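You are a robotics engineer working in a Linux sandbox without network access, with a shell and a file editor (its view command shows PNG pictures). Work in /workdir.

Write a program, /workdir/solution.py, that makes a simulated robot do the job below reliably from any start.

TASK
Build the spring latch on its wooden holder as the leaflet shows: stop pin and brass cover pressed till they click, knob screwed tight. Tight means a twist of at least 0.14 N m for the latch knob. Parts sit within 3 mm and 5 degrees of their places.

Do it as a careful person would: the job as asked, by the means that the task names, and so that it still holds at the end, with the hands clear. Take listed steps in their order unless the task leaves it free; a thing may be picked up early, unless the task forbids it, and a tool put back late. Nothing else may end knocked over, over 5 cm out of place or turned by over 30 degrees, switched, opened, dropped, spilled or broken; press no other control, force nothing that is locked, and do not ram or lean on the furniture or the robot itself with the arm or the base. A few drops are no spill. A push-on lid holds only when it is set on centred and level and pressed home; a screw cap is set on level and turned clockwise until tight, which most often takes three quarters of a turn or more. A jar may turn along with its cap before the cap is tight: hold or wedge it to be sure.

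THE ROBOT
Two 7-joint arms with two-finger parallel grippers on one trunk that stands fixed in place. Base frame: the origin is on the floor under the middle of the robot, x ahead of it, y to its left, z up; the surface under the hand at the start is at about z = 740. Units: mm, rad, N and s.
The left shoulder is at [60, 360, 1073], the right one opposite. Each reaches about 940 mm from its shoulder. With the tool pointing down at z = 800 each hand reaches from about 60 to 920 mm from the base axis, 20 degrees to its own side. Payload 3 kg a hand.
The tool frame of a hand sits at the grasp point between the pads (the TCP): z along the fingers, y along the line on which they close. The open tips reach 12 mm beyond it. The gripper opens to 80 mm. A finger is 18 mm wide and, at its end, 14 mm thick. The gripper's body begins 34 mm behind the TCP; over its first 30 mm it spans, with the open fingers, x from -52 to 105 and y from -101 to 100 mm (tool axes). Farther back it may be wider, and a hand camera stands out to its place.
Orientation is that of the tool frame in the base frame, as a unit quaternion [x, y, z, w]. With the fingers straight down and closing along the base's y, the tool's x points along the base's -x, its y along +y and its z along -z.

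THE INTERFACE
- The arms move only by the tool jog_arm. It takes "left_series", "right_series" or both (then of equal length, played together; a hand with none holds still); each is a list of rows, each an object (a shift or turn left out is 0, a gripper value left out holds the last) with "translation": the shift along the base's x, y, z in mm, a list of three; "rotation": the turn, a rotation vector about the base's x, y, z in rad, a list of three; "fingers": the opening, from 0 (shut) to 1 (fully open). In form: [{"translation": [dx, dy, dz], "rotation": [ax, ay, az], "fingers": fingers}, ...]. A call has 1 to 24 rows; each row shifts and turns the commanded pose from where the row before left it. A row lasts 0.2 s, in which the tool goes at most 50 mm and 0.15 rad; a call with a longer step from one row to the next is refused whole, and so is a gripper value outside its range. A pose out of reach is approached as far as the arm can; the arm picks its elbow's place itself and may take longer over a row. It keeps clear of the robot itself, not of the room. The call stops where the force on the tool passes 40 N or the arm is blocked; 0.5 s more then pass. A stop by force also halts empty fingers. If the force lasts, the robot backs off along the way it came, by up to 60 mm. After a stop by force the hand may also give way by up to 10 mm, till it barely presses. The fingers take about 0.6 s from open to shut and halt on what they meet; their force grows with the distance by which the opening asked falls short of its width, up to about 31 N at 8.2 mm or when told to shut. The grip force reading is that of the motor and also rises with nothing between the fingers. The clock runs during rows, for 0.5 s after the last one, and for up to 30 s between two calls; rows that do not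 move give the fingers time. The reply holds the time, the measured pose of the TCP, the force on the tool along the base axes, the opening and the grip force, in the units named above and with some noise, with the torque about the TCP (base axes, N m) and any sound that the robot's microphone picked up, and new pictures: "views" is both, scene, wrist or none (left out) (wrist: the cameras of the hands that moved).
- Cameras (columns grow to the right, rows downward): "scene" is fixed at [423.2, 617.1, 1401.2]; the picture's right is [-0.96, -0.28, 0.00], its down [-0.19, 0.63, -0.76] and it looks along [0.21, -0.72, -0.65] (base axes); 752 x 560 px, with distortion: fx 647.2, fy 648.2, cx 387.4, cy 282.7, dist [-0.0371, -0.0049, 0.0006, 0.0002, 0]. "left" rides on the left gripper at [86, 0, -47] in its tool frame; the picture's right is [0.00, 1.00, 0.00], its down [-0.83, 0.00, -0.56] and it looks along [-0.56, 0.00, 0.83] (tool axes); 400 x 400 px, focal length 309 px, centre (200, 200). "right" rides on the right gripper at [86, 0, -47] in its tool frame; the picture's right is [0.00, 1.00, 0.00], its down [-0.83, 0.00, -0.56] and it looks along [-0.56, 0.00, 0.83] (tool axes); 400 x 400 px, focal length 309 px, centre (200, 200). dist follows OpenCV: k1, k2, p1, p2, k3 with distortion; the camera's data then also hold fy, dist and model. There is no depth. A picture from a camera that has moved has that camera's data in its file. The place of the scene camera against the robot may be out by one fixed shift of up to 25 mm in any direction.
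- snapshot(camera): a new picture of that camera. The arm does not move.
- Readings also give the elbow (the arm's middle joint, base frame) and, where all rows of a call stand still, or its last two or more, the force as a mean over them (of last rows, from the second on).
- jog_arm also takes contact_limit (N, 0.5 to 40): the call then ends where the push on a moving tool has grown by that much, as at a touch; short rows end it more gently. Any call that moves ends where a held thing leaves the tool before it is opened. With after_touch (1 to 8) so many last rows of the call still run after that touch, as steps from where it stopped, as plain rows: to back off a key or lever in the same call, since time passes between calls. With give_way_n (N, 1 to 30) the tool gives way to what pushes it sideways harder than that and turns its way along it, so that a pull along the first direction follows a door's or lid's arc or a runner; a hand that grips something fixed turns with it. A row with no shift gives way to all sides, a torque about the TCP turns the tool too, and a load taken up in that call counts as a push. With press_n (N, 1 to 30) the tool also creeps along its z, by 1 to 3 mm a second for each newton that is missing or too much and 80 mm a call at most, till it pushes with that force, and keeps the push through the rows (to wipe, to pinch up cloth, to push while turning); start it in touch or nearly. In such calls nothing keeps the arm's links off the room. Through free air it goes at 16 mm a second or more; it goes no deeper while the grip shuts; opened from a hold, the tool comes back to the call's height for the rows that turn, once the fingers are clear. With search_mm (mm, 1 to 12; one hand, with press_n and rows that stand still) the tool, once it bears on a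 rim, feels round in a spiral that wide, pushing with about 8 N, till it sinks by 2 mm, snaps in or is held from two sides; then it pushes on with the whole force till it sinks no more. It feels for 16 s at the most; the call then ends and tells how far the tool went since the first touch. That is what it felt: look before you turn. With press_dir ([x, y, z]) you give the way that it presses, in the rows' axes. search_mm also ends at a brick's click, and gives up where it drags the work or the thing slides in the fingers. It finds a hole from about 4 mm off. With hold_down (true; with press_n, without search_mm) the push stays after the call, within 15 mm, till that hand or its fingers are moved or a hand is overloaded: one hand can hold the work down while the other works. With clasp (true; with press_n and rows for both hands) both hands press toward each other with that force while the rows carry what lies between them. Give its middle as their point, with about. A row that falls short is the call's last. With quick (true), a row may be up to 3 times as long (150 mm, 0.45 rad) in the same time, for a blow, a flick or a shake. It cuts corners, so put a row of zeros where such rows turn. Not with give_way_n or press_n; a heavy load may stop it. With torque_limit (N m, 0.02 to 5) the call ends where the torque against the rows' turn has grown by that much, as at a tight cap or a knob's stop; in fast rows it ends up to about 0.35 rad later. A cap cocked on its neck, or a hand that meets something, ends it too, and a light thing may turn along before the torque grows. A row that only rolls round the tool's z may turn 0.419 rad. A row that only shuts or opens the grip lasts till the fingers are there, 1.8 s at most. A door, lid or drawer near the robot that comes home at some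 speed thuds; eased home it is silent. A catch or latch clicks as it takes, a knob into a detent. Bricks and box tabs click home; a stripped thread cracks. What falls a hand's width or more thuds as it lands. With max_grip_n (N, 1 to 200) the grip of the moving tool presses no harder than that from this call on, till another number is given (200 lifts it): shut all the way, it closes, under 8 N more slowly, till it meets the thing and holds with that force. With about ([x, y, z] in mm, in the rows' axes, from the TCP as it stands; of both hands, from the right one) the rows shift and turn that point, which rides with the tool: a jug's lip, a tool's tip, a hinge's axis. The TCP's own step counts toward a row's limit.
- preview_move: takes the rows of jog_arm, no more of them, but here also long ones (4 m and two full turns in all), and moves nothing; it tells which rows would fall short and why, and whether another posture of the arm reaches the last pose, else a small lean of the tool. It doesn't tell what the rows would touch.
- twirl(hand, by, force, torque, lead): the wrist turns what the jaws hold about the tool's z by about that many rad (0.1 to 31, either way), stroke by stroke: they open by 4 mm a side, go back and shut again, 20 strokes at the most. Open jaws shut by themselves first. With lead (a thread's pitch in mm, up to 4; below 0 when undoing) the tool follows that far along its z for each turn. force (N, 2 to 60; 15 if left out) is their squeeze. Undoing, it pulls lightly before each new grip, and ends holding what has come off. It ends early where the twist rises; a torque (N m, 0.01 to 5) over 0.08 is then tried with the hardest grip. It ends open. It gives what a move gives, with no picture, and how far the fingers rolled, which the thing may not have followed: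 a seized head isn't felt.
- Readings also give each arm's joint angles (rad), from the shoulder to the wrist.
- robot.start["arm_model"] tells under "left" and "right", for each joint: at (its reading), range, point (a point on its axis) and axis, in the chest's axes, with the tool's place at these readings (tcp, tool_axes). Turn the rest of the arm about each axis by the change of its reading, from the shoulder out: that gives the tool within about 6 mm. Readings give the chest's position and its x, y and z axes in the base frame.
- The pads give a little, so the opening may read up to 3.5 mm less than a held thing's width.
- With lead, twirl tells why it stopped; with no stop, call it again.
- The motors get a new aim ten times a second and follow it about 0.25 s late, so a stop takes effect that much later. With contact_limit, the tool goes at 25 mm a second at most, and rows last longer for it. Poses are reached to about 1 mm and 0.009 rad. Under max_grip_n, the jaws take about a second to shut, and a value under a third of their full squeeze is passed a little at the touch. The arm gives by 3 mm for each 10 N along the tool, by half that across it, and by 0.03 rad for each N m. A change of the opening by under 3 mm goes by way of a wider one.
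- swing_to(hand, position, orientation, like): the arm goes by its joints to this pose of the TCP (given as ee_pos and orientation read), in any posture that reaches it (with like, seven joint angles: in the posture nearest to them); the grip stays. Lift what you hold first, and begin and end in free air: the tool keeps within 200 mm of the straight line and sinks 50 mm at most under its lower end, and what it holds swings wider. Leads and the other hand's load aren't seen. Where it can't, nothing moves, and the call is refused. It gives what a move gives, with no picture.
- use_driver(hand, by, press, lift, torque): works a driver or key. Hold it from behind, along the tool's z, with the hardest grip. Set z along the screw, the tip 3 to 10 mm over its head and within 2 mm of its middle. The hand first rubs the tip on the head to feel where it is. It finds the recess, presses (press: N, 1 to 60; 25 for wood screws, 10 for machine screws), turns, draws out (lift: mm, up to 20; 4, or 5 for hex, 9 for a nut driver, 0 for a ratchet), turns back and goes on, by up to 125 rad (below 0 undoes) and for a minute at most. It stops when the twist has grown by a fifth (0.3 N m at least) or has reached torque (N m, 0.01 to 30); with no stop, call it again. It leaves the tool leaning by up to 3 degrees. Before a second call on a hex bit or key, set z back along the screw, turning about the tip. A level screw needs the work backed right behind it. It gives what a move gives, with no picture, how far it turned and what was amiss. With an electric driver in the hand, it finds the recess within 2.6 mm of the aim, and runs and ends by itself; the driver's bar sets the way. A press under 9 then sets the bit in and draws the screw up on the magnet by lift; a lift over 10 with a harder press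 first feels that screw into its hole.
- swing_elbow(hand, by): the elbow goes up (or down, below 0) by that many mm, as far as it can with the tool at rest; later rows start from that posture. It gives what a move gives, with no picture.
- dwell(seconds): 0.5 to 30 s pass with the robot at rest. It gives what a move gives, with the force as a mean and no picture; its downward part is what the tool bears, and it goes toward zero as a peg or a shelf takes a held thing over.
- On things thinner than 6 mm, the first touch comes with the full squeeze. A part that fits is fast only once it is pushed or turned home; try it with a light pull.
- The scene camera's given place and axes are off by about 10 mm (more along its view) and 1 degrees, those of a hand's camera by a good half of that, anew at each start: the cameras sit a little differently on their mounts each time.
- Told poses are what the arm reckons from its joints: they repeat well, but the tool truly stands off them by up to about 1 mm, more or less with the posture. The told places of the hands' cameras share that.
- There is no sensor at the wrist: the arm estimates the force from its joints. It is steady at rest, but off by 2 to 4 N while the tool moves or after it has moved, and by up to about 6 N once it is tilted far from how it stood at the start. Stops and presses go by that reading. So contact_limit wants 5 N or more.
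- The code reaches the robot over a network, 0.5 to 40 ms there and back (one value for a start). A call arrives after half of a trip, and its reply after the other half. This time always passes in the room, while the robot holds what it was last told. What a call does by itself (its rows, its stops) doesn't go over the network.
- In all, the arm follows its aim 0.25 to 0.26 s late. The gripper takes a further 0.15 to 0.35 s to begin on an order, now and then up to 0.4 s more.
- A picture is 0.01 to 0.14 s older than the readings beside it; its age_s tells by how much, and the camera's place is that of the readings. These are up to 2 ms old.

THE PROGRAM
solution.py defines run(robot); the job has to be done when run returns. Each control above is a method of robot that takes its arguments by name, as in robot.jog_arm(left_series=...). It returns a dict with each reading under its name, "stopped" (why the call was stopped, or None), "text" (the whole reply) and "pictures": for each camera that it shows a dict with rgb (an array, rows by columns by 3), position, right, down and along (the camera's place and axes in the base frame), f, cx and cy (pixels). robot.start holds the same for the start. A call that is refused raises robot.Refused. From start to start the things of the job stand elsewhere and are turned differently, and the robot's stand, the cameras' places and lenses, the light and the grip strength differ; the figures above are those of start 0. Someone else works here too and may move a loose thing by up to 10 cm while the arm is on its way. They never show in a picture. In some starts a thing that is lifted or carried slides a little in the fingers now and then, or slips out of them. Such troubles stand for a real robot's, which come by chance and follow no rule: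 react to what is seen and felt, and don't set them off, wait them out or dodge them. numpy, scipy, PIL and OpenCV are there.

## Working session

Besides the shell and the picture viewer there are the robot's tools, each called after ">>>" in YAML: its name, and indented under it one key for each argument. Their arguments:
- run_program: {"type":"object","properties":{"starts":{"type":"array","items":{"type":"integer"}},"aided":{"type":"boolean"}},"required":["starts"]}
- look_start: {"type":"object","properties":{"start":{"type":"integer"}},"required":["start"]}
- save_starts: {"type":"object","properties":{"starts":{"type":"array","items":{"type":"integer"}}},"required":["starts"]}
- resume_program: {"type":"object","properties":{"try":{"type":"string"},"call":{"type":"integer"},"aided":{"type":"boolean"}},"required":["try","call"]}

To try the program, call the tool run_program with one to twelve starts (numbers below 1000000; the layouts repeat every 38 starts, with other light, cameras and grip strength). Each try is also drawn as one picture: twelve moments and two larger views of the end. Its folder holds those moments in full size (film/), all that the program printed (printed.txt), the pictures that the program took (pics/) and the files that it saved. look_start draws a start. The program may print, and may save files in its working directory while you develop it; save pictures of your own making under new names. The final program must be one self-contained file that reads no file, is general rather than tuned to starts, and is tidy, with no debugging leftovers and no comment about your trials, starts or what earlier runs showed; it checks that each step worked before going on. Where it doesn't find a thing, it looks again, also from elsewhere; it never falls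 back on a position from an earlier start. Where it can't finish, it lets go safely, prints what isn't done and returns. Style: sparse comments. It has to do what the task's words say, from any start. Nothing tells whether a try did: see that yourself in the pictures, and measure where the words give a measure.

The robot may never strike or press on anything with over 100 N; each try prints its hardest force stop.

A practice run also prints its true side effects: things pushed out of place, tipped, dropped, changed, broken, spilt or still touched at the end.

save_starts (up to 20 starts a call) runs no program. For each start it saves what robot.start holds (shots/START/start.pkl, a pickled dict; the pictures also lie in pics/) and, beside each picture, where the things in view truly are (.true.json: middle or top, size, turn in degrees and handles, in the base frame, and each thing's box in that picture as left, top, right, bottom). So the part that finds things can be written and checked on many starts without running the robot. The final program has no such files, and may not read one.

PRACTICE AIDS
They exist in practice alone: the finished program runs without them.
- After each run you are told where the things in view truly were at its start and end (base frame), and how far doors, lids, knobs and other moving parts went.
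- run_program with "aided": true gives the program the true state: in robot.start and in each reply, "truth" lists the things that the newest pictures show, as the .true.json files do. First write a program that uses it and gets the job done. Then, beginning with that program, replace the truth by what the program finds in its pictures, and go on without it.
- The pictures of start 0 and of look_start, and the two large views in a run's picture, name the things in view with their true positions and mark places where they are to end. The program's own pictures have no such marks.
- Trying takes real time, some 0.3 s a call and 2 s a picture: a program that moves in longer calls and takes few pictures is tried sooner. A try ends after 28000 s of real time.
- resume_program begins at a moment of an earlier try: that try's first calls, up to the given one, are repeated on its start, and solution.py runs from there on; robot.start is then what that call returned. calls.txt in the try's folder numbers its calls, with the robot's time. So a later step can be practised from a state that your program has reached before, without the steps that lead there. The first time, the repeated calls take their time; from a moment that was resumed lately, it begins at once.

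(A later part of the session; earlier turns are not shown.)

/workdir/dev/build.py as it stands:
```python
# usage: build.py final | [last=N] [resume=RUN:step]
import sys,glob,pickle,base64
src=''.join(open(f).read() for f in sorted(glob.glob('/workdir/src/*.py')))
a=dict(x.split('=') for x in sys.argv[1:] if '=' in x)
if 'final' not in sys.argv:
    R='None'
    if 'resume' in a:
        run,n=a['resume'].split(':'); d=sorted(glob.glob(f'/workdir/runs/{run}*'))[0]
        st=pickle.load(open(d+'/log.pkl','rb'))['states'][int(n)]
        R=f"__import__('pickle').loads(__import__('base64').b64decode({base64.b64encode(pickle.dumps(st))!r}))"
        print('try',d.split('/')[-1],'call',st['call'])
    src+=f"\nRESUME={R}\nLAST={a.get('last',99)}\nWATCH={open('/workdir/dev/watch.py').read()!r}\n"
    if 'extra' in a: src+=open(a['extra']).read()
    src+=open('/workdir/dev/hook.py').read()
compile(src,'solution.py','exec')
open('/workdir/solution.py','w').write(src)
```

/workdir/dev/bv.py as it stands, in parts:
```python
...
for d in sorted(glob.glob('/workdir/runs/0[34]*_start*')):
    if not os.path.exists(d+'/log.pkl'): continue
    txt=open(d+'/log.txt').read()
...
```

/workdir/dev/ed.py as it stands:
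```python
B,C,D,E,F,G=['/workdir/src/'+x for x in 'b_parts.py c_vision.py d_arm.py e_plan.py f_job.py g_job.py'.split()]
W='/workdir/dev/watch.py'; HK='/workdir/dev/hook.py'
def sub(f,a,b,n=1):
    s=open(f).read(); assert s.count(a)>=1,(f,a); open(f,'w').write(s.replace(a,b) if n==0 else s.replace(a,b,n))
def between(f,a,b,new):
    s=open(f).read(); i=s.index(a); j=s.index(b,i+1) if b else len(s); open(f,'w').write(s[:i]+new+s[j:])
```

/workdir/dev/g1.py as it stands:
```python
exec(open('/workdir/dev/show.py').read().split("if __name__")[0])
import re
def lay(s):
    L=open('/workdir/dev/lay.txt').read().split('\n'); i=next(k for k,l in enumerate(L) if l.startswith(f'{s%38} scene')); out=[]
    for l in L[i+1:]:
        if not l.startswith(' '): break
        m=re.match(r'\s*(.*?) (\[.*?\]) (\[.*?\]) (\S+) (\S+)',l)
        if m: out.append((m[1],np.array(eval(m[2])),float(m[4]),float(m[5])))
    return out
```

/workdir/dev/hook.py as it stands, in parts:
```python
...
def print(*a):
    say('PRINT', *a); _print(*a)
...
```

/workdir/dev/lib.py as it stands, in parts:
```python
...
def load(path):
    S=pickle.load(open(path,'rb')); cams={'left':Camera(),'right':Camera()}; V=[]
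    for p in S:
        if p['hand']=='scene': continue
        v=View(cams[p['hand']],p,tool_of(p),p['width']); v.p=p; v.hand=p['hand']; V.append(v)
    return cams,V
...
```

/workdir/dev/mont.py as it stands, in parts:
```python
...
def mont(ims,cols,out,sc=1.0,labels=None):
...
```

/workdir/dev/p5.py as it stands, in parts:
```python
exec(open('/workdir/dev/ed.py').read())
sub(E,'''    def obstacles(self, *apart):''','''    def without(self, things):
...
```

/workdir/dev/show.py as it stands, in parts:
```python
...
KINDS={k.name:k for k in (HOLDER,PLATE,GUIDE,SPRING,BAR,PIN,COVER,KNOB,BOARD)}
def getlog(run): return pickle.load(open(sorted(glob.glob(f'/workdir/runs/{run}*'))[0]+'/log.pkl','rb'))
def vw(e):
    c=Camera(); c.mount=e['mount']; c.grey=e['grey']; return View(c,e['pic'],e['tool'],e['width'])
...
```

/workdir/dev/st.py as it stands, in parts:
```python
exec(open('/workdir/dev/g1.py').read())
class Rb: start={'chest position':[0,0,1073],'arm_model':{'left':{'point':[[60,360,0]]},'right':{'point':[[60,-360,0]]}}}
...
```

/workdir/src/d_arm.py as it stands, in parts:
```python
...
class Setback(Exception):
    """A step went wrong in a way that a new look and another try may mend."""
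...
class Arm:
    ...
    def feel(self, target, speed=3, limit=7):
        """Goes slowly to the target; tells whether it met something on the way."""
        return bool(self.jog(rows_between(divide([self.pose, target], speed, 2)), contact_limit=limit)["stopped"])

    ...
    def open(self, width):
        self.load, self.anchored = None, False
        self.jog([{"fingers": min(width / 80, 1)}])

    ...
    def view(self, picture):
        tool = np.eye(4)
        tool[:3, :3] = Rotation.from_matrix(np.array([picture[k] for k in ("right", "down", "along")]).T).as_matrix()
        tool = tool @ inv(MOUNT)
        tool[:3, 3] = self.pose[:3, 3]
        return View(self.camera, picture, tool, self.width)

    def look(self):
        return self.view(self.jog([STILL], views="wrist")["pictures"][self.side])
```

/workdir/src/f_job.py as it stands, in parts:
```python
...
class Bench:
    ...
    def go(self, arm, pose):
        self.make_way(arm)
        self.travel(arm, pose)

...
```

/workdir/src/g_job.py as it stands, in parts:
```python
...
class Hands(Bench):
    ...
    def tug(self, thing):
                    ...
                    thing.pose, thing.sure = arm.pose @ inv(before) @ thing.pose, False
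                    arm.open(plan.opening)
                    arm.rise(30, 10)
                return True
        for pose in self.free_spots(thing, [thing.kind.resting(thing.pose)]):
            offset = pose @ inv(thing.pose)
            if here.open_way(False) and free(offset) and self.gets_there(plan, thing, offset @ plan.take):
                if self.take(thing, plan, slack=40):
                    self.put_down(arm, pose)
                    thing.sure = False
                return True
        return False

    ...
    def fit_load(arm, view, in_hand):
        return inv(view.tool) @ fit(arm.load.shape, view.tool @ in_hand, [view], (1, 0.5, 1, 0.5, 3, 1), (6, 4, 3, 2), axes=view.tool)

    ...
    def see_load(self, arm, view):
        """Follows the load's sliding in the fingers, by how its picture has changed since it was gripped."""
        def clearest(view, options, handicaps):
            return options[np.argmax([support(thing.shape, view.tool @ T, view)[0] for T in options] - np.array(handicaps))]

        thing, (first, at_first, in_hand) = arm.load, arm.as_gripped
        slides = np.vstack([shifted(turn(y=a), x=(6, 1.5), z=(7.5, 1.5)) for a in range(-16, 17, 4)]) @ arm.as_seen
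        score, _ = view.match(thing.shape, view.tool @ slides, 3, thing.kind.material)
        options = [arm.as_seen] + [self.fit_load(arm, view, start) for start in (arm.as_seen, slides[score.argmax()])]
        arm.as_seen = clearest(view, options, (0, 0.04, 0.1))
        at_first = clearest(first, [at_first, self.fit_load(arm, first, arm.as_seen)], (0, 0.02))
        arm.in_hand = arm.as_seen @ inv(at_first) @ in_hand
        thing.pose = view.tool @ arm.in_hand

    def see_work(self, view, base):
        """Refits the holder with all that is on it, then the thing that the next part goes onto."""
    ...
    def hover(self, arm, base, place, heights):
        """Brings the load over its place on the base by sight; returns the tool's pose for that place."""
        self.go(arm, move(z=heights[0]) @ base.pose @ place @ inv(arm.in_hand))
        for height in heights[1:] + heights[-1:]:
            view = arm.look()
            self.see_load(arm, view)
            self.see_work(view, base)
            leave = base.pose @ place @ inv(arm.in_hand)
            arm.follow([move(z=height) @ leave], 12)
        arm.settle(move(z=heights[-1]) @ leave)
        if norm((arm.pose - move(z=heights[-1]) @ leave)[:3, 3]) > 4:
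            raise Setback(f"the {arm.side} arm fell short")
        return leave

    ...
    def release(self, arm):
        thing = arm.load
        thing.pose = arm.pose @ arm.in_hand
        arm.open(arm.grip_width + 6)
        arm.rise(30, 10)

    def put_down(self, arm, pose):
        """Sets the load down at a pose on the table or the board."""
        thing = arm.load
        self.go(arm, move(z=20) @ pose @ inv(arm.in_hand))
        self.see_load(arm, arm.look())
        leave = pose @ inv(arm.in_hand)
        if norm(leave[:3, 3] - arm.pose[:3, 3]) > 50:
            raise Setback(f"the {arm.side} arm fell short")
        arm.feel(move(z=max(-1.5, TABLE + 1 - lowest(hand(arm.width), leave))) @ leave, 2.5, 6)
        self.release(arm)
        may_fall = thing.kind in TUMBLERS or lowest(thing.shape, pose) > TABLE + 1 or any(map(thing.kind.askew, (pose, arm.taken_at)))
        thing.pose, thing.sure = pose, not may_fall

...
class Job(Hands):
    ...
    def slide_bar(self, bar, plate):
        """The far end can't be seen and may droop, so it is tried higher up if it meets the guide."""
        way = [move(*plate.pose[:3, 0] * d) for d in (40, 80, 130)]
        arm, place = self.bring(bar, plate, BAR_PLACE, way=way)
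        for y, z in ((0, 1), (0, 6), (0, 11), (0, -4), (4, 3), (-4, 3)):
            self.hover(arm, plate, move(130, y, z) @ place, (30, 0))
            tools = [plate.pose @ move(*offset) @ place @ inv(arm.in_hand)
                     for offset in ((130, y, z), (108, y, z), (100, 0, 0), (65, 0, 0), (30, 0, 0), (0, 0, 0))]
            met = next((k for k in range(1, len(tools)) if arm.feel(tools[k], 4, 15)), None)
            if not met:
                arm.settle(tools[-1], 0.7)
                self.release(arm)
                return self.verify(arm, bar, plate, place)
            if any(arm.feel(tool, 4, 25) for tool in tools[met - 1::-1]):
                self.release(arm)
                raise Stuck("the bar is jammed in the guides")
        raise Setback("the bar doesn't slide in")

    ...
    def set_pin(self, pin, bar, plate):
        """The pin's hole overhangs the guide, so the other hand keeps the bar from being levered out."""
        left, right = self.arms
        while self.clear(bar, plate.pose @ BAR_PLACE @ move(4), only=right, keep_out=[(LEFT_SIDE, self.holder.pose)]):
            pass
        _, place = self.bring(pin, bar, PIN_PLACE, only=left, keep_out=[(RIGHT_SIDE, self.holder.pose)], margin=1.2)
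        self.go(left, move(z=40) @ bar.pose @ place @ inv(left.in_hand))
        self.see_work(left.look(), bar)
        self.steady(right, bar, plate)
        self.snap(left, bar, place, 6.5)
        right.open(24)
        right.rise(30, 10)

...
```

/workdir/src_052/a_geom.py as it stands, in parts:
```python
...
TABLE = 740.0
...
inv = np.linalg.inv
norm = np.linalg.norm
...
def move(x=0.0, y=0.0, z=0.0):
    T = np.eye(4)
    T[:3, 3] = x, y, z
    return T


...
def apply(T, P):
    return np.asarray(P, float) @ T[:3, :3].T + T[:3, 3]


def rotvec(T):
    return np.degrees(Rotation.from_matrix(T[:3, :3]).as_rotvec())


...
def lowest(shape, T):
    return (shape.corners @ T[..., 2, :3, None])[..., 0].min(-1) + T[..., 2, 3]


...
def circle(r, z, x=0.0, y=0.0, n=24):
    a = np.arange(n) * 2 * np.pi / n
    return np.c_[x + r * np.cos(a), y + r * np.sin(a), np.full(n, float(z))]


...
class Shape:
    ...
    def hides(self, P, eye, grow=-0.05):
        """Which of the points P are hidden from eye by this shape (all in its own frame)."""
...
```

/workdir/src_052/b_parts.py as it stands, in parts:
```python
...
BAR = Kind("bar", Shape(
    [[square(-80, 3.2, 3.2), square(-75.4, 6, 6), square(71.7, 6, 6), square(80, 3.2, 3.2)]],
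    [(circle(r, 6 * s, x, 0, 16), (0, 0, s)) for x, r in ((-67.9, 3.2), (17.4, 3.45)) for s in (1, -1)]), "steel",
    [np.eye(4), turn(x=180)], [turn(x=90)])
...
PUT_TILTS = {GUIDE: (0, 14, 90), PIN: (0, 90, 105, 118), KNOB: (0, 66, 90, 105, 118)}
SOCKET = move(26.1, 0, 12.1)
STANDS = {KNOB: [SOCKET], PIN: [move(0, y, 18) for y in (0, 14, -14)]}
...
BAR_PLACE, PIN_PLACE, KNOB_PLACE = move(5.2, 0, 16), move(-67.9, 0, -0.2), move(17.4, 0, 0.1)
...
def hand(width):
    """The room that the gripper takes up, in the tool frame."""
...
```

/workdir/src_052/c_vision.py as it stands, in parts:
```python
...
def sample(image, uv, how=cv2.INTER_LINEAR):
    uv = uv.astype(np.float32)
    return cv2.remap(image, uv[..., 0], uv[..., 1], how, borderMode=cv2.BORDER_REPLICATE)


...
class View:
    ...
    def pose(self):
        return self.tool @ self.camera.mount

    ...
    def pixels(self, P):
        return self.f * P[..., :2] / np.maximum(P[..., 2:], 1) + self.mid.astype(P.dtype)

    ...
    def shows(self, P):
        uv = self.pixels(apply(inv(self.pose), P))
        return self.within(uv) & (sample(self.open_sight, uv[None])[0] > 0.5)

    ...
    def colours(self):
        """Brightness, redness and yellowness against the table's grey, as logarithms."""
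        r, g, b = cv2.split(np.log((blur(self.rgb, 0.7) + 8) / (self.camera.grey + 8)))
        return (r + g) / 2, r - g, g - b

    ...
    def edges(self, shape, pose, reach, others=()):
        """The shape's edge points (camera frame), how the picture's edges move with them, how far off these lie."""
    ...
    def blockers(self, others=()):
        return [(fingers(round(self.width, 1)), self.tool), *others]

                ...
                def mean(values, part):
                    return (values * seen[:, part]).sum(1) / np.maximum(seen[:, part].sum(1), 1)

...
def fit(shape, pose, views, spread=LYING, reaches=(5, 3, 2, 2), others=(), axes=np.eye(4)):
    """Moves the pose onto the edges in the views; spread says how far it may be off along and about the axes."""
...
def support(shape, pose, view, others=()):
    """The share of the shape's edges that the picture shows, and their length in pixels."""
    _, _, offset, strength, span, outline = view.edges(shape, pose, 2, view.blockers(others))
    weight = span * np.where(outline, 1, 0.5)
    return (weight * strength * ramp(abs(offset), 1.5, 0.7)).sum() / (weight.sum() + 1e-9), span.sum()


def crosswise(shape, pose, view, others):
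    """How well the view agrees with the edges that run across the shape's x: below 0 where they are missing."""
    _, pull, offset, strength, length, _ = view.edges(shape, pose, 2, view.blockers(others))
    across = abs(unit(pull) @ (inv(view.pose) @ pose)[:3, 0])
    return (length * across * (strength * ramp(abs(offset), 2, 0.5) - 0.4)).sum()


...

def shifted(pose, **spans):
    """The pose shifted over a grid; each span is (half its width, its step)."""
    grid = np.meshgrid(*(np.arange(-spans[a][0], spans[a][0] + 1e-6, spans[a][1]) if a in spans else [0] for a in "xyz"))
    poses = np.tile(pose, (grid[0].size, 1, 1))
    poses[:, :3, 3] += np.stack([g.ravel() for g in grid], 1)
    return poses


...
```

View /workdir/dev/v.png

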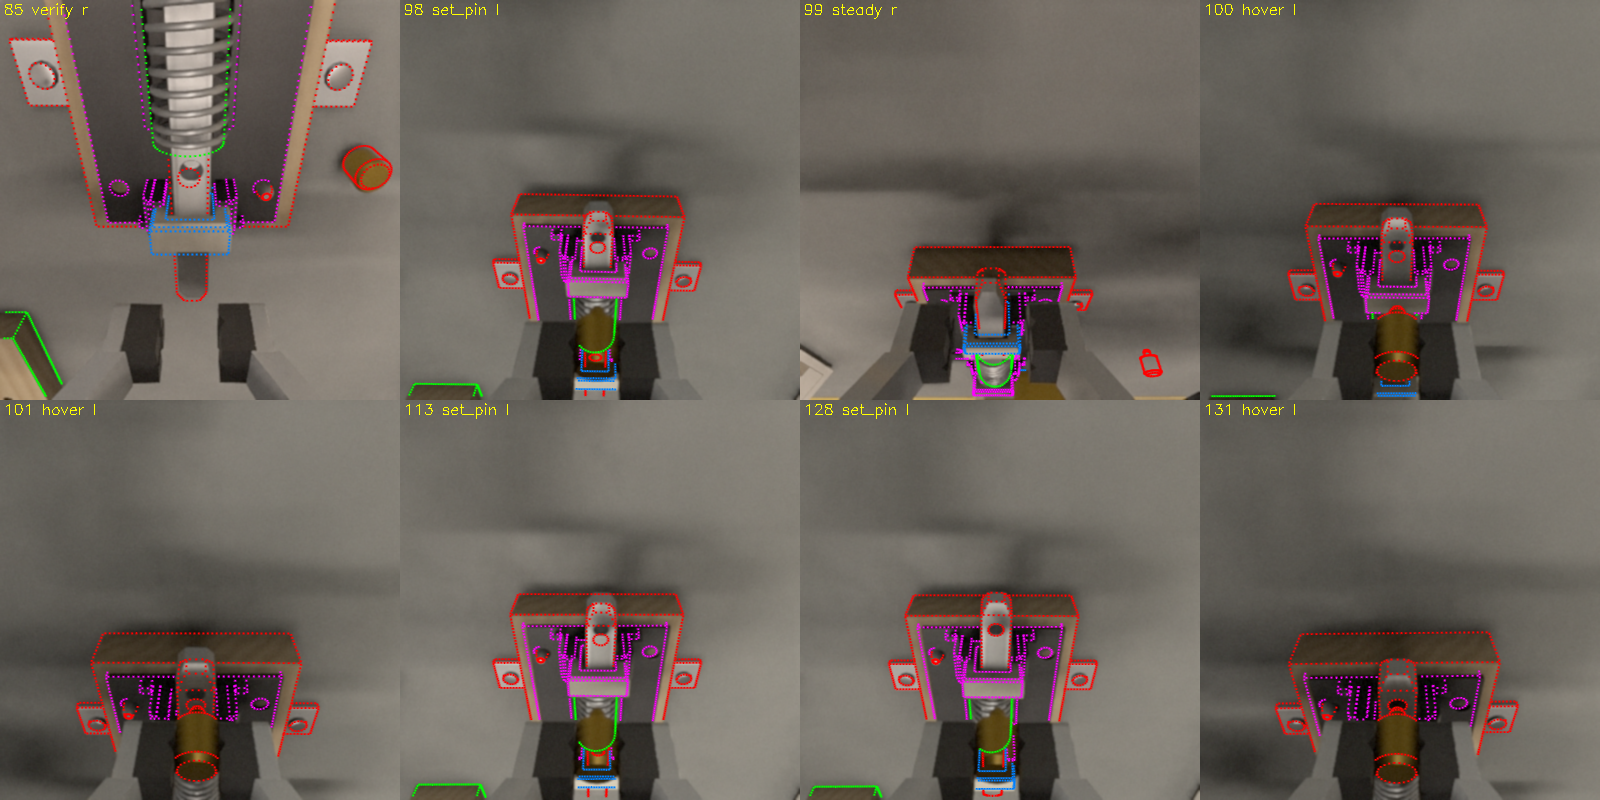

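```bash
cd /workdir && grep -n "crosswise\|slid(" src/*.py; sed -n '/^def variants/,/^def resolve/p' src/c_vision.py; cat > dev/x.py <<'E'
exec(open('/workdir/dev/g1.py').read())
def hollow(pose, view, others):
    total = 0
    for x in (-67.9, 17.4):
        P = apply(pose, [(x + dx, y, 6 * np.sign(pose[2, 2])) for dx in (-5.2, -1.8, 0, 1.8, 5.2) for y in (-1.2, 1.2)])
        if view.shows(P).all() and not any(o.hides(apply(inv(at), P), (inv(at) @ view.pose)[:3, 3], 0.5).any() for o, at in others):
            uv = view.pixels(apply(inv(view.pose), P))
            light = sample(view.colours[0], uv[None])[0].reshape(5, 2).mean(1)
            total += light[[0, 4]].min() - light[1:4].mean()
    return total
L=getlog('054_start210')['log']
for i in (53,55,57,85,98,113,128,131):
    e=L[i]; v=vw(e); T=e['things']; k=[t[0] for t in T].index('bar'); pose=T[k][1]
    others=[(KINDS[n].screen,p) for j,(n,p,s,pl) in enumerate(T) if s and j!=k]
    xs=np.arange(-9,9.1,1)
    print(i,'cross',np.round([crosswise(BAR.shape,pose@move(x),v,others) for x in xs]).astype(int).tolist())
    print(i,'hollw',np.round([100*hollow(pose@move(x),v,others) for x in xs]).astype(int).tolist())
E
python dev/x.py
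```

```text
src/c_vision.py:222:def crosswise(shape, pose, view, others):
src/c_vision.py:229:def slid(shape, pose, view, others, span):
src/c_vision.py:231:    return pose @ move(max(np.arange(-span, span + 0.1, 0.5), key=lambda x: crosswise(shape, pose @ move(x), view, others) - 0.3 * abs(x)))
src/c_vision.py:353:            return pitted(view, pose) + min(0, crosswise(kind.shape, pose, view, others) + 15) / 50
src/g_job.py:157:            start = slid(base.shape, base.pose, view, self.others(base), 8) if free else base.pose
def variants(kind, pose):
    """The pose and those that are easily taken for it: with the same outline, or with the bar's knob hole in the same spot."""
    turns = [np.eye(4), FLIP] if kind in (PLATE, COVER, BAR, BOARD) else [np.eye(4)]
    turns += [turn(x=90), FLIP @ turn(x=90), about(KNOB_PLACE[:3, 3], FLIP)] if kind is BAR else []
    return [pose @ T for T in turns]


def pitted(view, pose):
    """Above 0 where the view shows the bar's holes as dark spots on its top, below 0 where it shows plain steel."""
    P = apply(pose, [(x + d, y, 6 * np.sign(pose[2, 2])) for x in (-67.9, 17.4) for d in range(-14, 15) for y in (-1, 1)])
    light = sample(view.colours[0], view.pixels(apply(inv(view.pose), P))[None])[0].reshape(2, -1, 2).mean(2)
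    dip = np.minimum(light[:, :-12], light[:, 12:]) - light[:, 6:-6]
    return (dip.max(1) - 0.12) @ view.shows(P).reshape(2, -1).all(1)


def best_variant(kind, sightings, others=()):
    """Which of the variants the (view, pose) pairs bear out best."""
    def merit(view, pose):
        if kind is BAR and abs(pose[2, 2]) > 0.5:
            return pitted(view, pose) + min(0, crosswise(kind.shape, pose, view, others) + 15) / 50
        if kind is BAR:
            return -0.1 if abs(sightings[0][1][2, 2]) > 0.5 else 0.05
        share, length = support(kind.shape, pose, view, others)
        return (share - 0.4) * length

    return np.sum([[merit(view, variant) for variant in variants(kind, pose)] for view, pose in sightings], 0).argmax()


def look_for(kind, views, ground, count=2, least=0.35):
    """Places of the thing on the table as (certainty, pose), the surest first."""
    shape, found = kind.shape, []
    for view in views:
        for guess in guesses(kind, view, ground, count):
            pose = fit(shape, guess, [view], (4, 4, 0.2, 0.03, 0.03, 10), (5, 3, 2))
            if rate(kind, pose, view)[0] < least:
                continue
            witnesses = [v for v in views if v is view or v.shows(apply(pose, shape.corners)).mean() > 0.6]
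            fitted = [(v, pose if v is view else fit(shape, pose, [v], (1.5, 1.5, 0.2, 0.03, 0.03, 1), (3, 2))) for v in witnesses]
            i = best_variant(kind, fitted)
            sure, weight = np.array([rate(kind, variants(kind, p)[i], v) for v, p in fitted]).T
            found.append((sure @ weight ** 2 / (weight @ weight + 1e-9), variants(kind, pose)[i]))
    kept = []
    for sure, pose in sorted(found, key=lambda f: -f[0]):
        if all(norm(apply(pose, shape.centre) - apply(p, shape.centre)) > max(11, shape.radius / 2) for _, p in kept):
            kept.append((sure, pose))
    return kept


def clearance(shape, pose, floor):
    return lowest(shape, pose) - floor(apply(pose, [shape.centre]))[0]


def bedded(kind, pose, floor):
    """The pose with the thing laid flat and onto the floor, as far as it nearly is so."""
    if kind.axis:
        pose = min((pose @ turn(**{kind.axis: a}) for a in np.arange(0, 180, 0.5)), key=lambda T: abs(T[2, 1]))
    centre, tip = apply(pose, kind.shape.centre), kind.tip(pose)
    if norm(tip) < 2 + 70 / kind.shape.radius:
        pose = about(centre, turn(*tip)) @ pose
    above, sunk = clearance(kind.shape, pose, floor), TABLE - lowest(kind.shape, pose)
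    return move(z=-above if abs(above) < 3 else sunk * (sunk > -3)) @ pose


def resolve(kind, guess, floor, views, others=()):
53 cross [-27, -16, -14, -3, -16, -24, -20, -21, -1, 20, -4, -20, -14, -11, -16, -6, -5, -19, -19]
53 hollw [-8, -46, -74, -76, -67, -47, -42, 32, 55, 58, 51, 31, -29, -43, -58, -56, -57, -39, -5]
55 cross [-33, -32, -31, -27, -19, -20, -27, -29, -21, -5, -20, -16, -15, -20, -13, -11, 20, -7, -21]
55 hollw [-7, -7, -7, -6, -5, -5, -5, -10, -7, -56, -97, -93, -88, -65, 16, 51, 62, 68, 44]
57 cross [-32, -27, -29, -30, -26, -30, -30, -29, -16, -7, -2, -21, -26, -24, -23, 9, -5, -8, -13]
57 hollw [0, 8, 7, 4, 2, -2, -6, -7, -12, -62, -63, -67, -49, -24, 41, 36, 50, 27, 29]
85 cross [-3, -7, -4, -4, -9, -6, 9, 9, -5, -11, -16, -18, -15, -10, -13, -19, -18, -15, -16]
85 hollw [0, 0, 0, 0, 0, 0, 0, 0, 63, 50, 8, -45, -89, -89, -81, -19, -26, -35, 0]
98 cross [-20, -27, -19, 0, 28, -8, -21, -29, -17, 10, -12, -21, -20, -18, -17, -21, -10, -11, -16]
98 hollw [-62, 28, 75, 96, 98, 69, 5, -80, -126, -144, -138, -193, -120, -110, -104, -63, 0, 0, 0]
113 cross [-8, -21, -19, 0, 30, -15, -28, -28, -11, 21, -9, -15, -20, -13, -5, -19, -13, -27, -21]
113 hollw [-49, 32, 67, 72, 63, 34, -16, -77, -114, -137, -143, -99, -24, -3, -3, -61, -51, -71, -120]
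128 cross [-27, -13, -18, 16, -13, 2, -18, -13, -15, 31, -5, -28, -24, -14, 13, -9, -20, -15, -8]
128 hollw [-39, -61, -100, -102, -91, -66, 6, 69, 83, 88, 59, 10, -67, -117, -137, -143, -113, -37, -2]
131 cross [-27, -33, -5, -20, -17, -32, -20, -26, -23, 24, -6, -27, -12, -17, -15, -17, -16, -5, -13]
131 hollw [-27, -64, -121, -128, -93, 0, 0, 0, 0, 0, 0, 0, 0, 0, 0, 0, 0, 0, 0]
```

```bash
cd /workdir && cat > dev/x.py <<'E'
import glob,re
for d in sorted(glob.glob('/workdir/runs/0[3-5]*_start*')):
    try: t=open(d+'/log.txt').read()
    except OSError: continue
    for blk in re.split(r'== step ',t)[1:]:
        if not blk.startswith('5 '): continue
        n=blk.count("{'contac': 25}"); h=re.findall(r'hover leave \[\s*(1[89]\d|2\d\d)\.\d*\s+(\S+)\s+(\S+?)\s*\]',blk)
        mv=[m for m in re.findall(r'load moved \[(.*?)\] rate (\S+)',blk.split('take bar True')[-1]) if max(abs(float(x)) for x in m[0].split())>2] if 'take bar True' in blk else []
        if len(h)>1 or mv: print(d.split('/')[-1],len(h),[x[2] for x in h],'VER' if 'VERIFY' in blk else '',[' '.join(m[0].split()[k] for k in (0,2,4))+' r'+m[1] for m in mv][:4])
E
python dev/x.py; ls runs | grep -c "^0[3-5]"
```

```text
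035_start6 5 ['42.8', '44.', '41.6', '42.8', '42.8']  []
037_start4 6 ['41.5', '55.7', '60.7', '45.8', '53.4', '53.3']  ['4.9 -0.8 -13. r0.81', '-5.3 7.9 -0.7 r0.67', '-0.9 2.1 10.2 r0.66']
038_start14 2 ['42.8', '47.8'] VER []
038_start19 3 ['43.6', '48.3', '53.2'] VER []
040_start12 0 []  ['-0.2 0.4 -2.3 r0.47']
043_start26 3 ['42.7', '42.9', '48.9'] VER []
047_start23 2 ['41.2', '43.3'] VER []
047_start26 2 ['42.1', '41.8'] VER []
047_start30 2 ['43.', '47.7'] VER []
047_start34 2 ['41.5', '43.3'] VER []
052_start152 4 ['41.6', '46.4', '51.7', '36.7'] VER ['-0.6 -1.5 -3.1 r0.54']
052_start162 1 ['42.5'] VER ['-0.3 0.2 -3.5 r0.58']
052_start164 2 ['43.4', '48.4'] VER []
053_start166 2 ['41.5', '46.5'] VER []
054_start206 2 ['42.', '47.'] VER []
054_start210 5 ['42.6', '45.5', '50.5', '25.3', '33.']  ['7.7 -1.3 -9.1 r0.69', '-6.1 -7.5 16.2 r0.06', '5.9 -4.7 15.8 r0.36', '2.4 -0.9 13.6 r0.23']
054_start213 2 ['41.5', '42.2'] VER []
054_start216 2 ['42.4', '42.2'] VER []
113
```

```bash
cd /workdir && cp -r src src_054 && cat > dev/x.py <<'E'
exec(open('/workdir/dev/ed.py').read())
between(C,'def slid(','def shifted(','''def lightness(view, P):
    return sample(view.colours[0], view.pixels(apply(inv(view.pose), P))[None])[0]


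def hollow(pose, view, others):
    """How much darker the view shows the bar's holes than the steel just before and behind them."""
    total = 0
    for x in (PIN_PLACE[0, 3], KNOB_PLACE[0, 3]):
        P = apply(pose, [(x + d, y, 6 * np.sign(pose[2, 2])) for d in (-5.2, -1.8, 0, 1.8, 5.2) for y in (-1.2, 1.2)])
        if view.shows(P).all() and not any(other.hides(apply(inv(at), P), (inv(at) @ view.pose)[:3, 3], 0.5).any() for other, at in others):
            light = lightness(view, P).reshape(5, 2).mean(1)
            total += light[[0, 4]].min() - light[1:4].mean()
    return total


def slid(pose, view, others=()):
    """The bar's pose shifted along its length to where it agrees best with the view."""
    def merit(x):
        return crosswise(BAR.shape, pose @ move(x), view, others) + 30 * hollow(pose @ move(x), view, others) - 0.3 * abs(x)

    return pose @ move(max(np.arange(-9, 9.1, 0.5), key=merit))


''')
sub(C,'''    P = apply(pose, [(x + d, y, 6 * np.sign(pose[2, 2])) for x in (-67.9, 17.4) for d in range(-14, 15) for y in (-1, 1)])
    light = sample(view.colours[0], view.pixels(apply(inv(view.pose), P))[None])[0].reshape(2, -1, 2).mean(2)
''','''    P = apply(pose, [(x + d, y, 6 * np.sign(pose[2, 2])) for x in BAR_HOLES for d in range(-14, 15) for y in (-1, 1)])
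    light = lightness(view, P).reshape(2, -1, 2).mean(2)
''')
sub(C,"for x in (PIN_PLACE[0, 3], KNOB_PLACE[0, 3]):","for x in BAR_HOLES:")
sub(B,"SOCKET = move(","BAR_HOLES = (-67.9, 17.4)\nSOCKET = move(")
sub(G,"start = slid(base.shape, base.pose, view, self.others(base), 8) if free","start = slid(base.pose, view, self.others(base)) if free")
sub(G,'''        arm.as_seen = clearest(view, options, (0, 0.04, 0.1))
''','''        arm.as_seen = clearest(view, options, (0, 0.04, 0.1))
        if thing.kind is BAR:
            along = self.fit_load(arm, view, inv(view.tool) @ slid(view.tool @ arm.as_seen, view))
            arm.as_seen = clearest(view, [arm.as_seen, along], (0, 0.02))
''')
sub(G,'''            self.see_load(arm, view)
            self.see_work(view, base)
''','''            self.see_load(arm, view)
            if norm(rotvec(arm.in_hand @ inv(arm.as_gripped[2]))) > 20:
                raise Setback(f"the {arm.load.kind.name} has turned too far in the fingers")
            self.see_work(view, base)
''')
between(G,'''        thing = arm.load
        self.go(arm, move(z=20) @ pose''','''        self.release(arm)
        may_fall''','''        def above(height):
            tool = pose @ inv(arm.in_hand)
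            return move(z=height + max(0, TABLE + 2.5 - lowest(hand(arm.width), tool))) @ tool

        thing = arm.load
        self.go(arm, above(20))
        self.see_load(arm, arm.look())
        if norm((above(0) - arm.pose)[:3, 3]) > 50:
            raise Setback(f"the {arm.side} arm fell short")
        arm.feel(above(-1.5), 2.5, 6)
        far_off = norm((arm.pose @ arm.in_hand - pose)[:3, 3]) > 6
''')
sub(G,"thing.pose, thing.sure = pose, not may_fall","thing.pose, thing.sure = pose, not (may_fall or far_off)")
sub(G,"((0, 1), (0, 6), (0, 11), (0, -4), (4, 3), (-4, 3))","((0, 1), (0, 6), (0, -4), (0, 11), (4, 3), (-4, 3))")
sub(G,'''        self.go(left, move(z=40) @ bar.pose @ place @ inv(left.in_hand))
        self.see_work(left.look(), bar)
''','''        self.hover(left, bar, place, (40,))
''')
E
python dev/x.py; cat dev/lib.py | head -12; cat > dev/x.py <<'E'
exec(open('/workdir/dev/g1.py').read())
np.set_printoptions(suppress=True,precision=1,linewidth=200)
import time
out=[]
for d in sorted(glob.glob('/workdir/runs/05[2-4]_start*')):
    run=d.split('/')[-1]
    if run=='052_start163': continue
    L=pickle.load(open(d+'/log.pkl','rb'))['log']; s=''
    for i,e in enumerate(L):
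        T=e['things']; k=[t[0] for t in T].index('bar'); pose=T[k][1]
        if pose is None: continue
        if e['tag']=='set_pin' or (e['tag']=='hover' and e['load'] and T[e['load']][0]=='knob' and T[k][3] and T[[t[0] for t in T].index('cover')][3]):
            v=vw(e); others=[(KINDS[n].screen,p) for j,(n,p,su,pl) in enumerate(T) if su and j!=k]
            new=fit(BAR.shape,slid(pose,v,others),[v],(1,1,.02,.01,.01,.5),(6,4,3,2),others); x=(inv(pose)@new)[0,3]
            if abs(x)>1: s+=f' {e["tag"][:3]}{i}:{x:.1f}'
        elif e['load']==k and e['tag'] in('hover','put_down'):
            v=vw(e); new=fit(BAR.shape,slid(pose,v),[v],(1,.5,1,.5,3,1),(6,4,3,2),axes=v.tool); old=fit(BAR.shape,pose,[v],(1,.5,1,.5,3,1),(6,4,3,2),axes=v.tool)
            D=inv(old)@new; ds=support(BAR.shape,new,v)[0]-support(BAR.shape,old,v)[0]
            if abs(D[0,3])>1: s+=f' L{i}:{D[0,3]:.1f}/{rotvec(D)[1]:.1f}deg/{ds:+.2f}'
    print(run,s)
E
time python dev/x.py
```

```text
import sys,pickle,glob,time
sys.path.insert(0,'/workdir/dev')
from mont import mont,gam
exec(''.join(open(f).read() for f in sorted(glob.glob('/workdir/src/*.py'))))
np.set_printoptions(suppress=True,precision=2,linewidth=200)
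def tool_of(p):
    T=np.eye(4); T[:3,:3]=Rotation.from_matrix(np.array([p['right'],p['down'],p['along']]).T).as_matrix(); T=T@inv(MOUNT); T[:3,3]=p['tcp']; return T
def load(path):
    S=pickle.load(open(path,'rb')); cams={'left':Camera(),'right':Camera()}; V=[]
    for p in S:
        if p['hand']=='scene': continue
        v=View(cams[p['hand']],p,tool_of(p),p['width']); v.p=p; v.hand=p['hand']; V.append(v)
052_start152  hov86:-1.5 hov87:-1.1
052_start153 
052_start155 
052_start156 
052_start157 
052_start161 
052_start162 
052_start164 
052_start165 
052_start166 
052_start167 
053_start155 
053_start163  hov96:1.4
053_start166 
054_start206 
054_start207 
054_start208 
054_start209  hov87:-2.1 hov88:-2.1
054_start210  L55:6.6/0.4deg/+0.03 L56:5.8/1.1deg/+0.01 L57:6.5/-0.8deg/-0.02 L58:5.6/2.5deg/+0.07 L59:7.2/2.0deg/+0.02 L61:1.2/0.2deg/+0.00 L62:-8.1/-2.0deg/+0.13 L76:-9.0/-0.0deg/-0.01 set98:-5.3 set113:-5.3
054_start211 
054_start212 
054_start213 
054_start214 
054_start215 
054_start216 
054_start221 
real	0m20.365s
user	0m18.844s
sys	0m0.641s
```

```bash
cd /workdir && cat > dev/y.py <<'E'
exec(open('/workdir/dev/ed.py').read())
sub(C,"def hollow(pose, view, others):","def hollow(pose, view, others=()):")
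sub(C,'''    total = 0
    for x in BAR_HOLES:''','''    total = 0
    for x in BAR_HOLES if abs(pose[2, 2]) > 0.5 else ():''')
sub(C,"total += light[[0, 4]].min() - light[1:4].mean()","total += min(light[[0, 4]].min() - light[1:4].mean(), 0.2)")
sub(C,"30 * hollow(","40 * hollow(")
sub(G,'''        if thing.kind is BAR:
            along = self.fit_load(arm, view, inv(view.tool) @ slid(view.tool @ arm.as_seen, view))
            arm.as_seen = clearest(view, [arm.as_seen, along], (0, 0.02))
''','''        if thing.kind is BAR and hollow(view.tool @ arm.as_seen, view) < -0.25:
            arm.as_seen = self.fit_load(arm, view, inv(view.tool) @ slid(view.tool @ arm.as_seen, view))
''')
E
python dev/y.py; sed -i "s/if abs(D\[0,3\])>1: s+=f' L{i}:/if hollow(old,v)<-0.15: s+=f' L{i} h{hollow(old,v):.2f}:/; s/05\[2-4\]_start/0[45]*_start/" dev/x.py; sed -i "s/    L=pickle.load/    if not os.path.exists(d+'\/log.pkl') or run<'047': continue\n    L=pickle.load/; s/    print(run,s)/    if s: print(run,s)/" dev/x.py; time python dev/x.py
```

```text
047_start35  set51:1.3 set66:-3.8 set81:-3.9 set122:-4.0 set137:-4.3 set150:-4.2 set165:5.0 set200:9.1
049_start101  set115:3.5 set133:4.4 set142:-1.4 set157:1.1 set172:4.8 set202:4.7
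049_start103  hov104:-2.0 hov105:-2.4
049_start109  hov143:-1.5
052_start152  hov86:-1.5 hov87:-1.1
053_start163  hov96:1.4
054_start209  hov87:-2.1 hov88:-2.1
054_start210  L55 h-0.90:6.6/0.4deg/+0.03 L56 h-0.67:5.8/1.1deg/+0.01 L57 h-0.60:6.5/-0.8deg/-0.02 L58 h-0.66:5.6/2.5deg/+0.07 set98:-5.3 set113:-5.3
real	0m33.775s
user	0m29.901s
sys	0m1.164s
```

```bash
cd /workdir && cat > dev/x.py <<'E'
exec(open('/workdir/dev/g1.py').read())
ims=[];names=[]
for run,i in (('049_start101',115),('049_start101',172),('049_start103',104),('052_start152',86),('053_start163',96),('054_start209',87)):
    e=getlog(run)['log'][i]; T=list(e['things']); k=[t[0] for t in T].index('bar'); pose=T[k][1]; v=vw(e)
    others=[(KINDS[n].screen,p) for j,(n,p,su,pl) in enumerate(T) if su and j!=k]
    xs=np.arange(-9,9.1,.5); c=np.array([crosswise(BAR.shape,pose@move(x),v,others)-.3*abs(x) for x in xs]); h=np.array([40*hollow(pose@move(x),v,others) for x in xs])
    print(run,i,'old',xs[c.argmax()],'new',xs[(c+h).argmax()], 'hollow',h[::2].round().astype(int).tolist())
    new=fit(BAR.shape,slid(pose,v,others),[v],(1,1,.02,.01,.01,.5),(6,4,3,2),others)
    for p in (pose,new):
        im=cv2.resize(gam(np.clip(v.rgb,0,255)[:,:,::-1],.7),None,fx=3,fy=3,interpolation=cv2.INTER_CUBIC)
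        for u in v.pixels(v.edges(BAR.shape,p,2,v.blockers(others))[0]): cv2.circle(im,tuple(np.round((u+.5)*3).astype(int).tolist()),1,(0,0,255),-1)
        c0=v.pixels(apply(inv(v.pose)@pose,[(-67.9 if e['tag']=='set_pin' else 17.4,0,6*np.sign(pose[2,2]))]))[0]*3
        x,y=np.clip(c0.astype(int),130,1070); ims.append(im[y-130:y+130,x-130:x+130]); names.append(f'{run[-3:]} {i}')
mont(ims,6,'/workdir/dev/v.png',1,names)
E
python dev/x.py
```

```text
049_start101 115 old -1.0 new 3.0 hollow [2, 0, -4, -13, -16, -14, -10, -10, -6, 7, 8, 8, 8, 1, -11, -16, -22, -28, -33]
049_start101 172 old -1.0 new 4.5 hollow [-1, -3, -7, -13, -15, -13, -11, -8, -7, -6, -3, -1, 1, 3, 2, 1, 1, 0, -2]
049_start103 104 old -2.0 new -2.0 hollow [0, 0, 0, 0, 0, 0, 0, 0, 0, 0, 0, 0, 0, 0, 0, 0, 0, 0, 0]
052_start152 86 old -1.5 new -1.5 hollow [0, 0, 0, 0, 0, 0, 0, 0, 0, 0, 0, 0, 0, 0, 0, 0, 0, 0, 0]
053_start163 96 old 1.5 new 1.5 hollow [0, 0, 0, 0, 0, 0, 0, 0, 0, 0, 0, 0, 0, 0, 0, 0, 0, 0, 0]
054_start209 87 old -2.0 new -2.0 hollow [0, 0, 0, 0, 0, 0, 0, 0, 0, 0, 0, 0, 0, 0, 0, 0, 0, 0, 0]
```

View /workdir/dev/v.png

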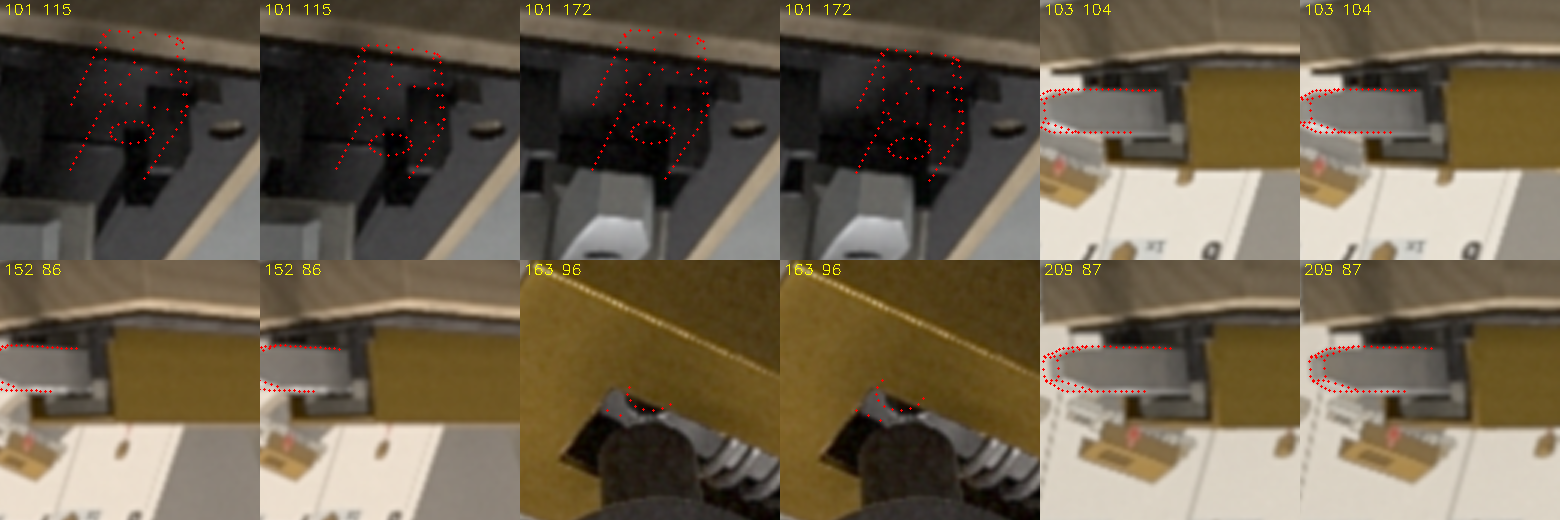

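```bash
cd /workdir && python dev/build.py && python -c "import ast;ast.parse(open('solution.py').read())" && sed -n '/def put_down/,/def plan_relay/p' src/g_job.py
```

```text
    def put_down(self, arm, pose):
        """Sets the load down at a pose on the table or the board."""
        def above(height):
            tool = pose @ inv(arm.in_hand)
            return move(z=height + max(0, TABLE + 2.5 - lowest(hand(arm.width), tool))) @ tool

        thing = arm.load
        self.go(arm, above(20))
        self.see_load(arm, arm.look())
        if norm((above(0) - arm.pose)[:3, 3]) > 50:
            raise Setback(f"the {arm.side} arm fell short")
        arm.feel(above(-1.5), 2.5, 6)
        far_off = norm((arm.pose @ arm.in_hand - pose)[:3, 3]) > 6
        self.release(arm)
        may_fall = thing.kind in TUMBLERS or lowest(thing.shape, pose) > TABLE + 1 or any(map(thing.kind.askew, (pose, arm.taken_at)))
        thing.pose, thing.sure = pose, not (may_fall or far_off)

    def plan_relay(self, here, rests, goals):
```

>>> run_program:
  starts: [210,217]

```text
start 210: the program ran to its end; ended at 2193 s after 1276 calls; force stops 0; side effects: none; picture: runs/055_start210/film.png
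truly, at the start (base frame, mm): latch plate middle [707.0, 64.0, 749.0], turned -163.0 degrees; nylon guide middle [548.0, 111.0, 753.0], turned -22.0 degrees; nylon guide middle [609.0, 6.0, 753.0], turned 126.0 degrees; coil spring middle [483.0, 160.0, 751.0], turned 16.0 degrees; latch bar middle [508.0, -12.0, 746.0], turned 76.0 degrees; brass cover middle [694.0, -255.0, 754.0], turned -62.0 degrees; latch knob middle [506.0, -133.0, 760.0], turned -96.0 degrees; stop pin middle [726.0, -155.0, 750.0], turned 83.0 degrees; rubber buffer middle [590.0, 249.0, 769.0], turned -90.0 degrees; axle washer middle [640.0, 249.0, 770.0], turned -90.0 degrees; rubber buffer middle [590.0, 301.0, 769.0], turned -90.0 degrees; brass bush middle [690.0, 249.0, 773.0], turned -90.0 degrees; axle washer middle [640.0, 301.0, 770.0], turned -90.0 degrees; brass bush middle [690.0, 301.0, 773.0], turned -90.0 degrees; axle board middle [665.0, 275.0, 756.0], turned -90.0 degrees; nylon wheel middle [498.0, 250.0, 749.0], turned -90.0 degrees
truly, at the end (base frame, mm): latch plate middle [655.0, -120.0, 769.0], turned -90.0 degrees; nylon guide middle [655.0, -78.0, 776.0], turned -90.0 degrees; nylon guide middle [654.0, -163.0, 776.0], turned 90.0 degrees; coil spring middle [655.0, -110.0, 776.0], turned -90.0 degrees; latch bar middle [655.0, -123.0, 776.0], turned 90.0 degrees; brass cover middle [617.0, 66.0, 754.0], turned 1.0 degrees; latch knob middle [506.0, -133.0, 760.0], turned -96.0 degrees; stop pin middle [521.0, -314.0, 768.0], turned 75.0 degrees; nylon wheel middle [490.0, 345.0, 749.0], turned -90.0 degrees; knob board middle [520.0, -315.0, 749.0], turned -90.0 degrees; rubber buffer middle [590.0, 301.0, 769.0], turned -90.0 degrees; nylon wheel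 middle [498.0, 250.0, 749.0], turned -90.0 degrees; hanger frame middle [615.0, 739.0, 766.0], turned 180.0 degrees; axle washer middle [640.0, 301.0, 770.0], turned -90.0 degrees; rubber buffer middle [590.0, 249.0, 769.0], turned -90.0 degrees; frame rest middle [615.0, 746.0, 746.0], turned -180.0 degrees
Stopped: the stop pin didn't go in. Not done: stop pin, cover, knob.

start 217: the program ran to its end; ended at 628 s after 328 calls; force stops 0; side effects: none; picture: runs/055_start217/film.png
truly, at the start (base frame, mm): latch plate middle [718.0, 166.0, 749.0], turned -43.0 degrees; nylon guide middle [585.0, -58.0, 753.0], turned -160.0 degrees; nylon guide middle [733.0, 41.0, 753.0], turned 57.0 degrees; coil spring middle [633.0, 44.0, 751.0], turned -106.0 degrees; latch bar middle [700.0, -194.0, 746.0], turned 107.0 degrees; brass cover middle [866.0, -256.0, 754.0], turned -142.0 degrees; latch knob middle [838.0, -166.0, 760.0], turned 149.0 degrees; stop pin middle [551.0, -348.0, 750.0], turned 157.0 degrees; knob board middle [620.0, -265.0, 749.0], turned -90.0 degrees; nylon wheel middle [598.0, 300.0, 749.0], turned -90.0 degrees; rubber buffer middle [690.0, 299.0, 769.0], turned -90.0 degrees; rubber buffer middle [690.0, 351.0, 769.0], turned -90.0 degrees; axle washer middle [740.0, 299.0, 770.0], turned -90.0 degrees; nylon wheel middle [590.0, 395.0, 749.0], turned -90.0 degrees; axle washer middle [740.0, 351.0, 770.0], turned -90.0 degrees; brass bush middle [790.0, 299.0, 773.0], turned -90.0 degrees
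truly, at the end (base frame, mm): latch plate middle [755.0, -70.0, 769.0], turned -91.0 degrees; nylon guide middle [756.0, -28.0, 776.0], turned 89.0 degrees; coil spring middle [755.0, -60.0, 776.0], turned -91.0 degrees; latch bar middle [755.0, -75.0, 775.0], turned -92.0 degrees; brass cover middle [755.0, -70.0, 777.0], turned -91.0 degrees; latch knob middle [754.0, -92.0, 796.0], turned 29.0 degrees; stop pin middle [757.0, -7.0, 785.0], turned 144.0 degrees; knob board middle [620.0, -265.0, 749.0], turned -90.0 degrees; rubber buffer middle [690.0, 299.0, 769.0], turned -90.0 degrees
```

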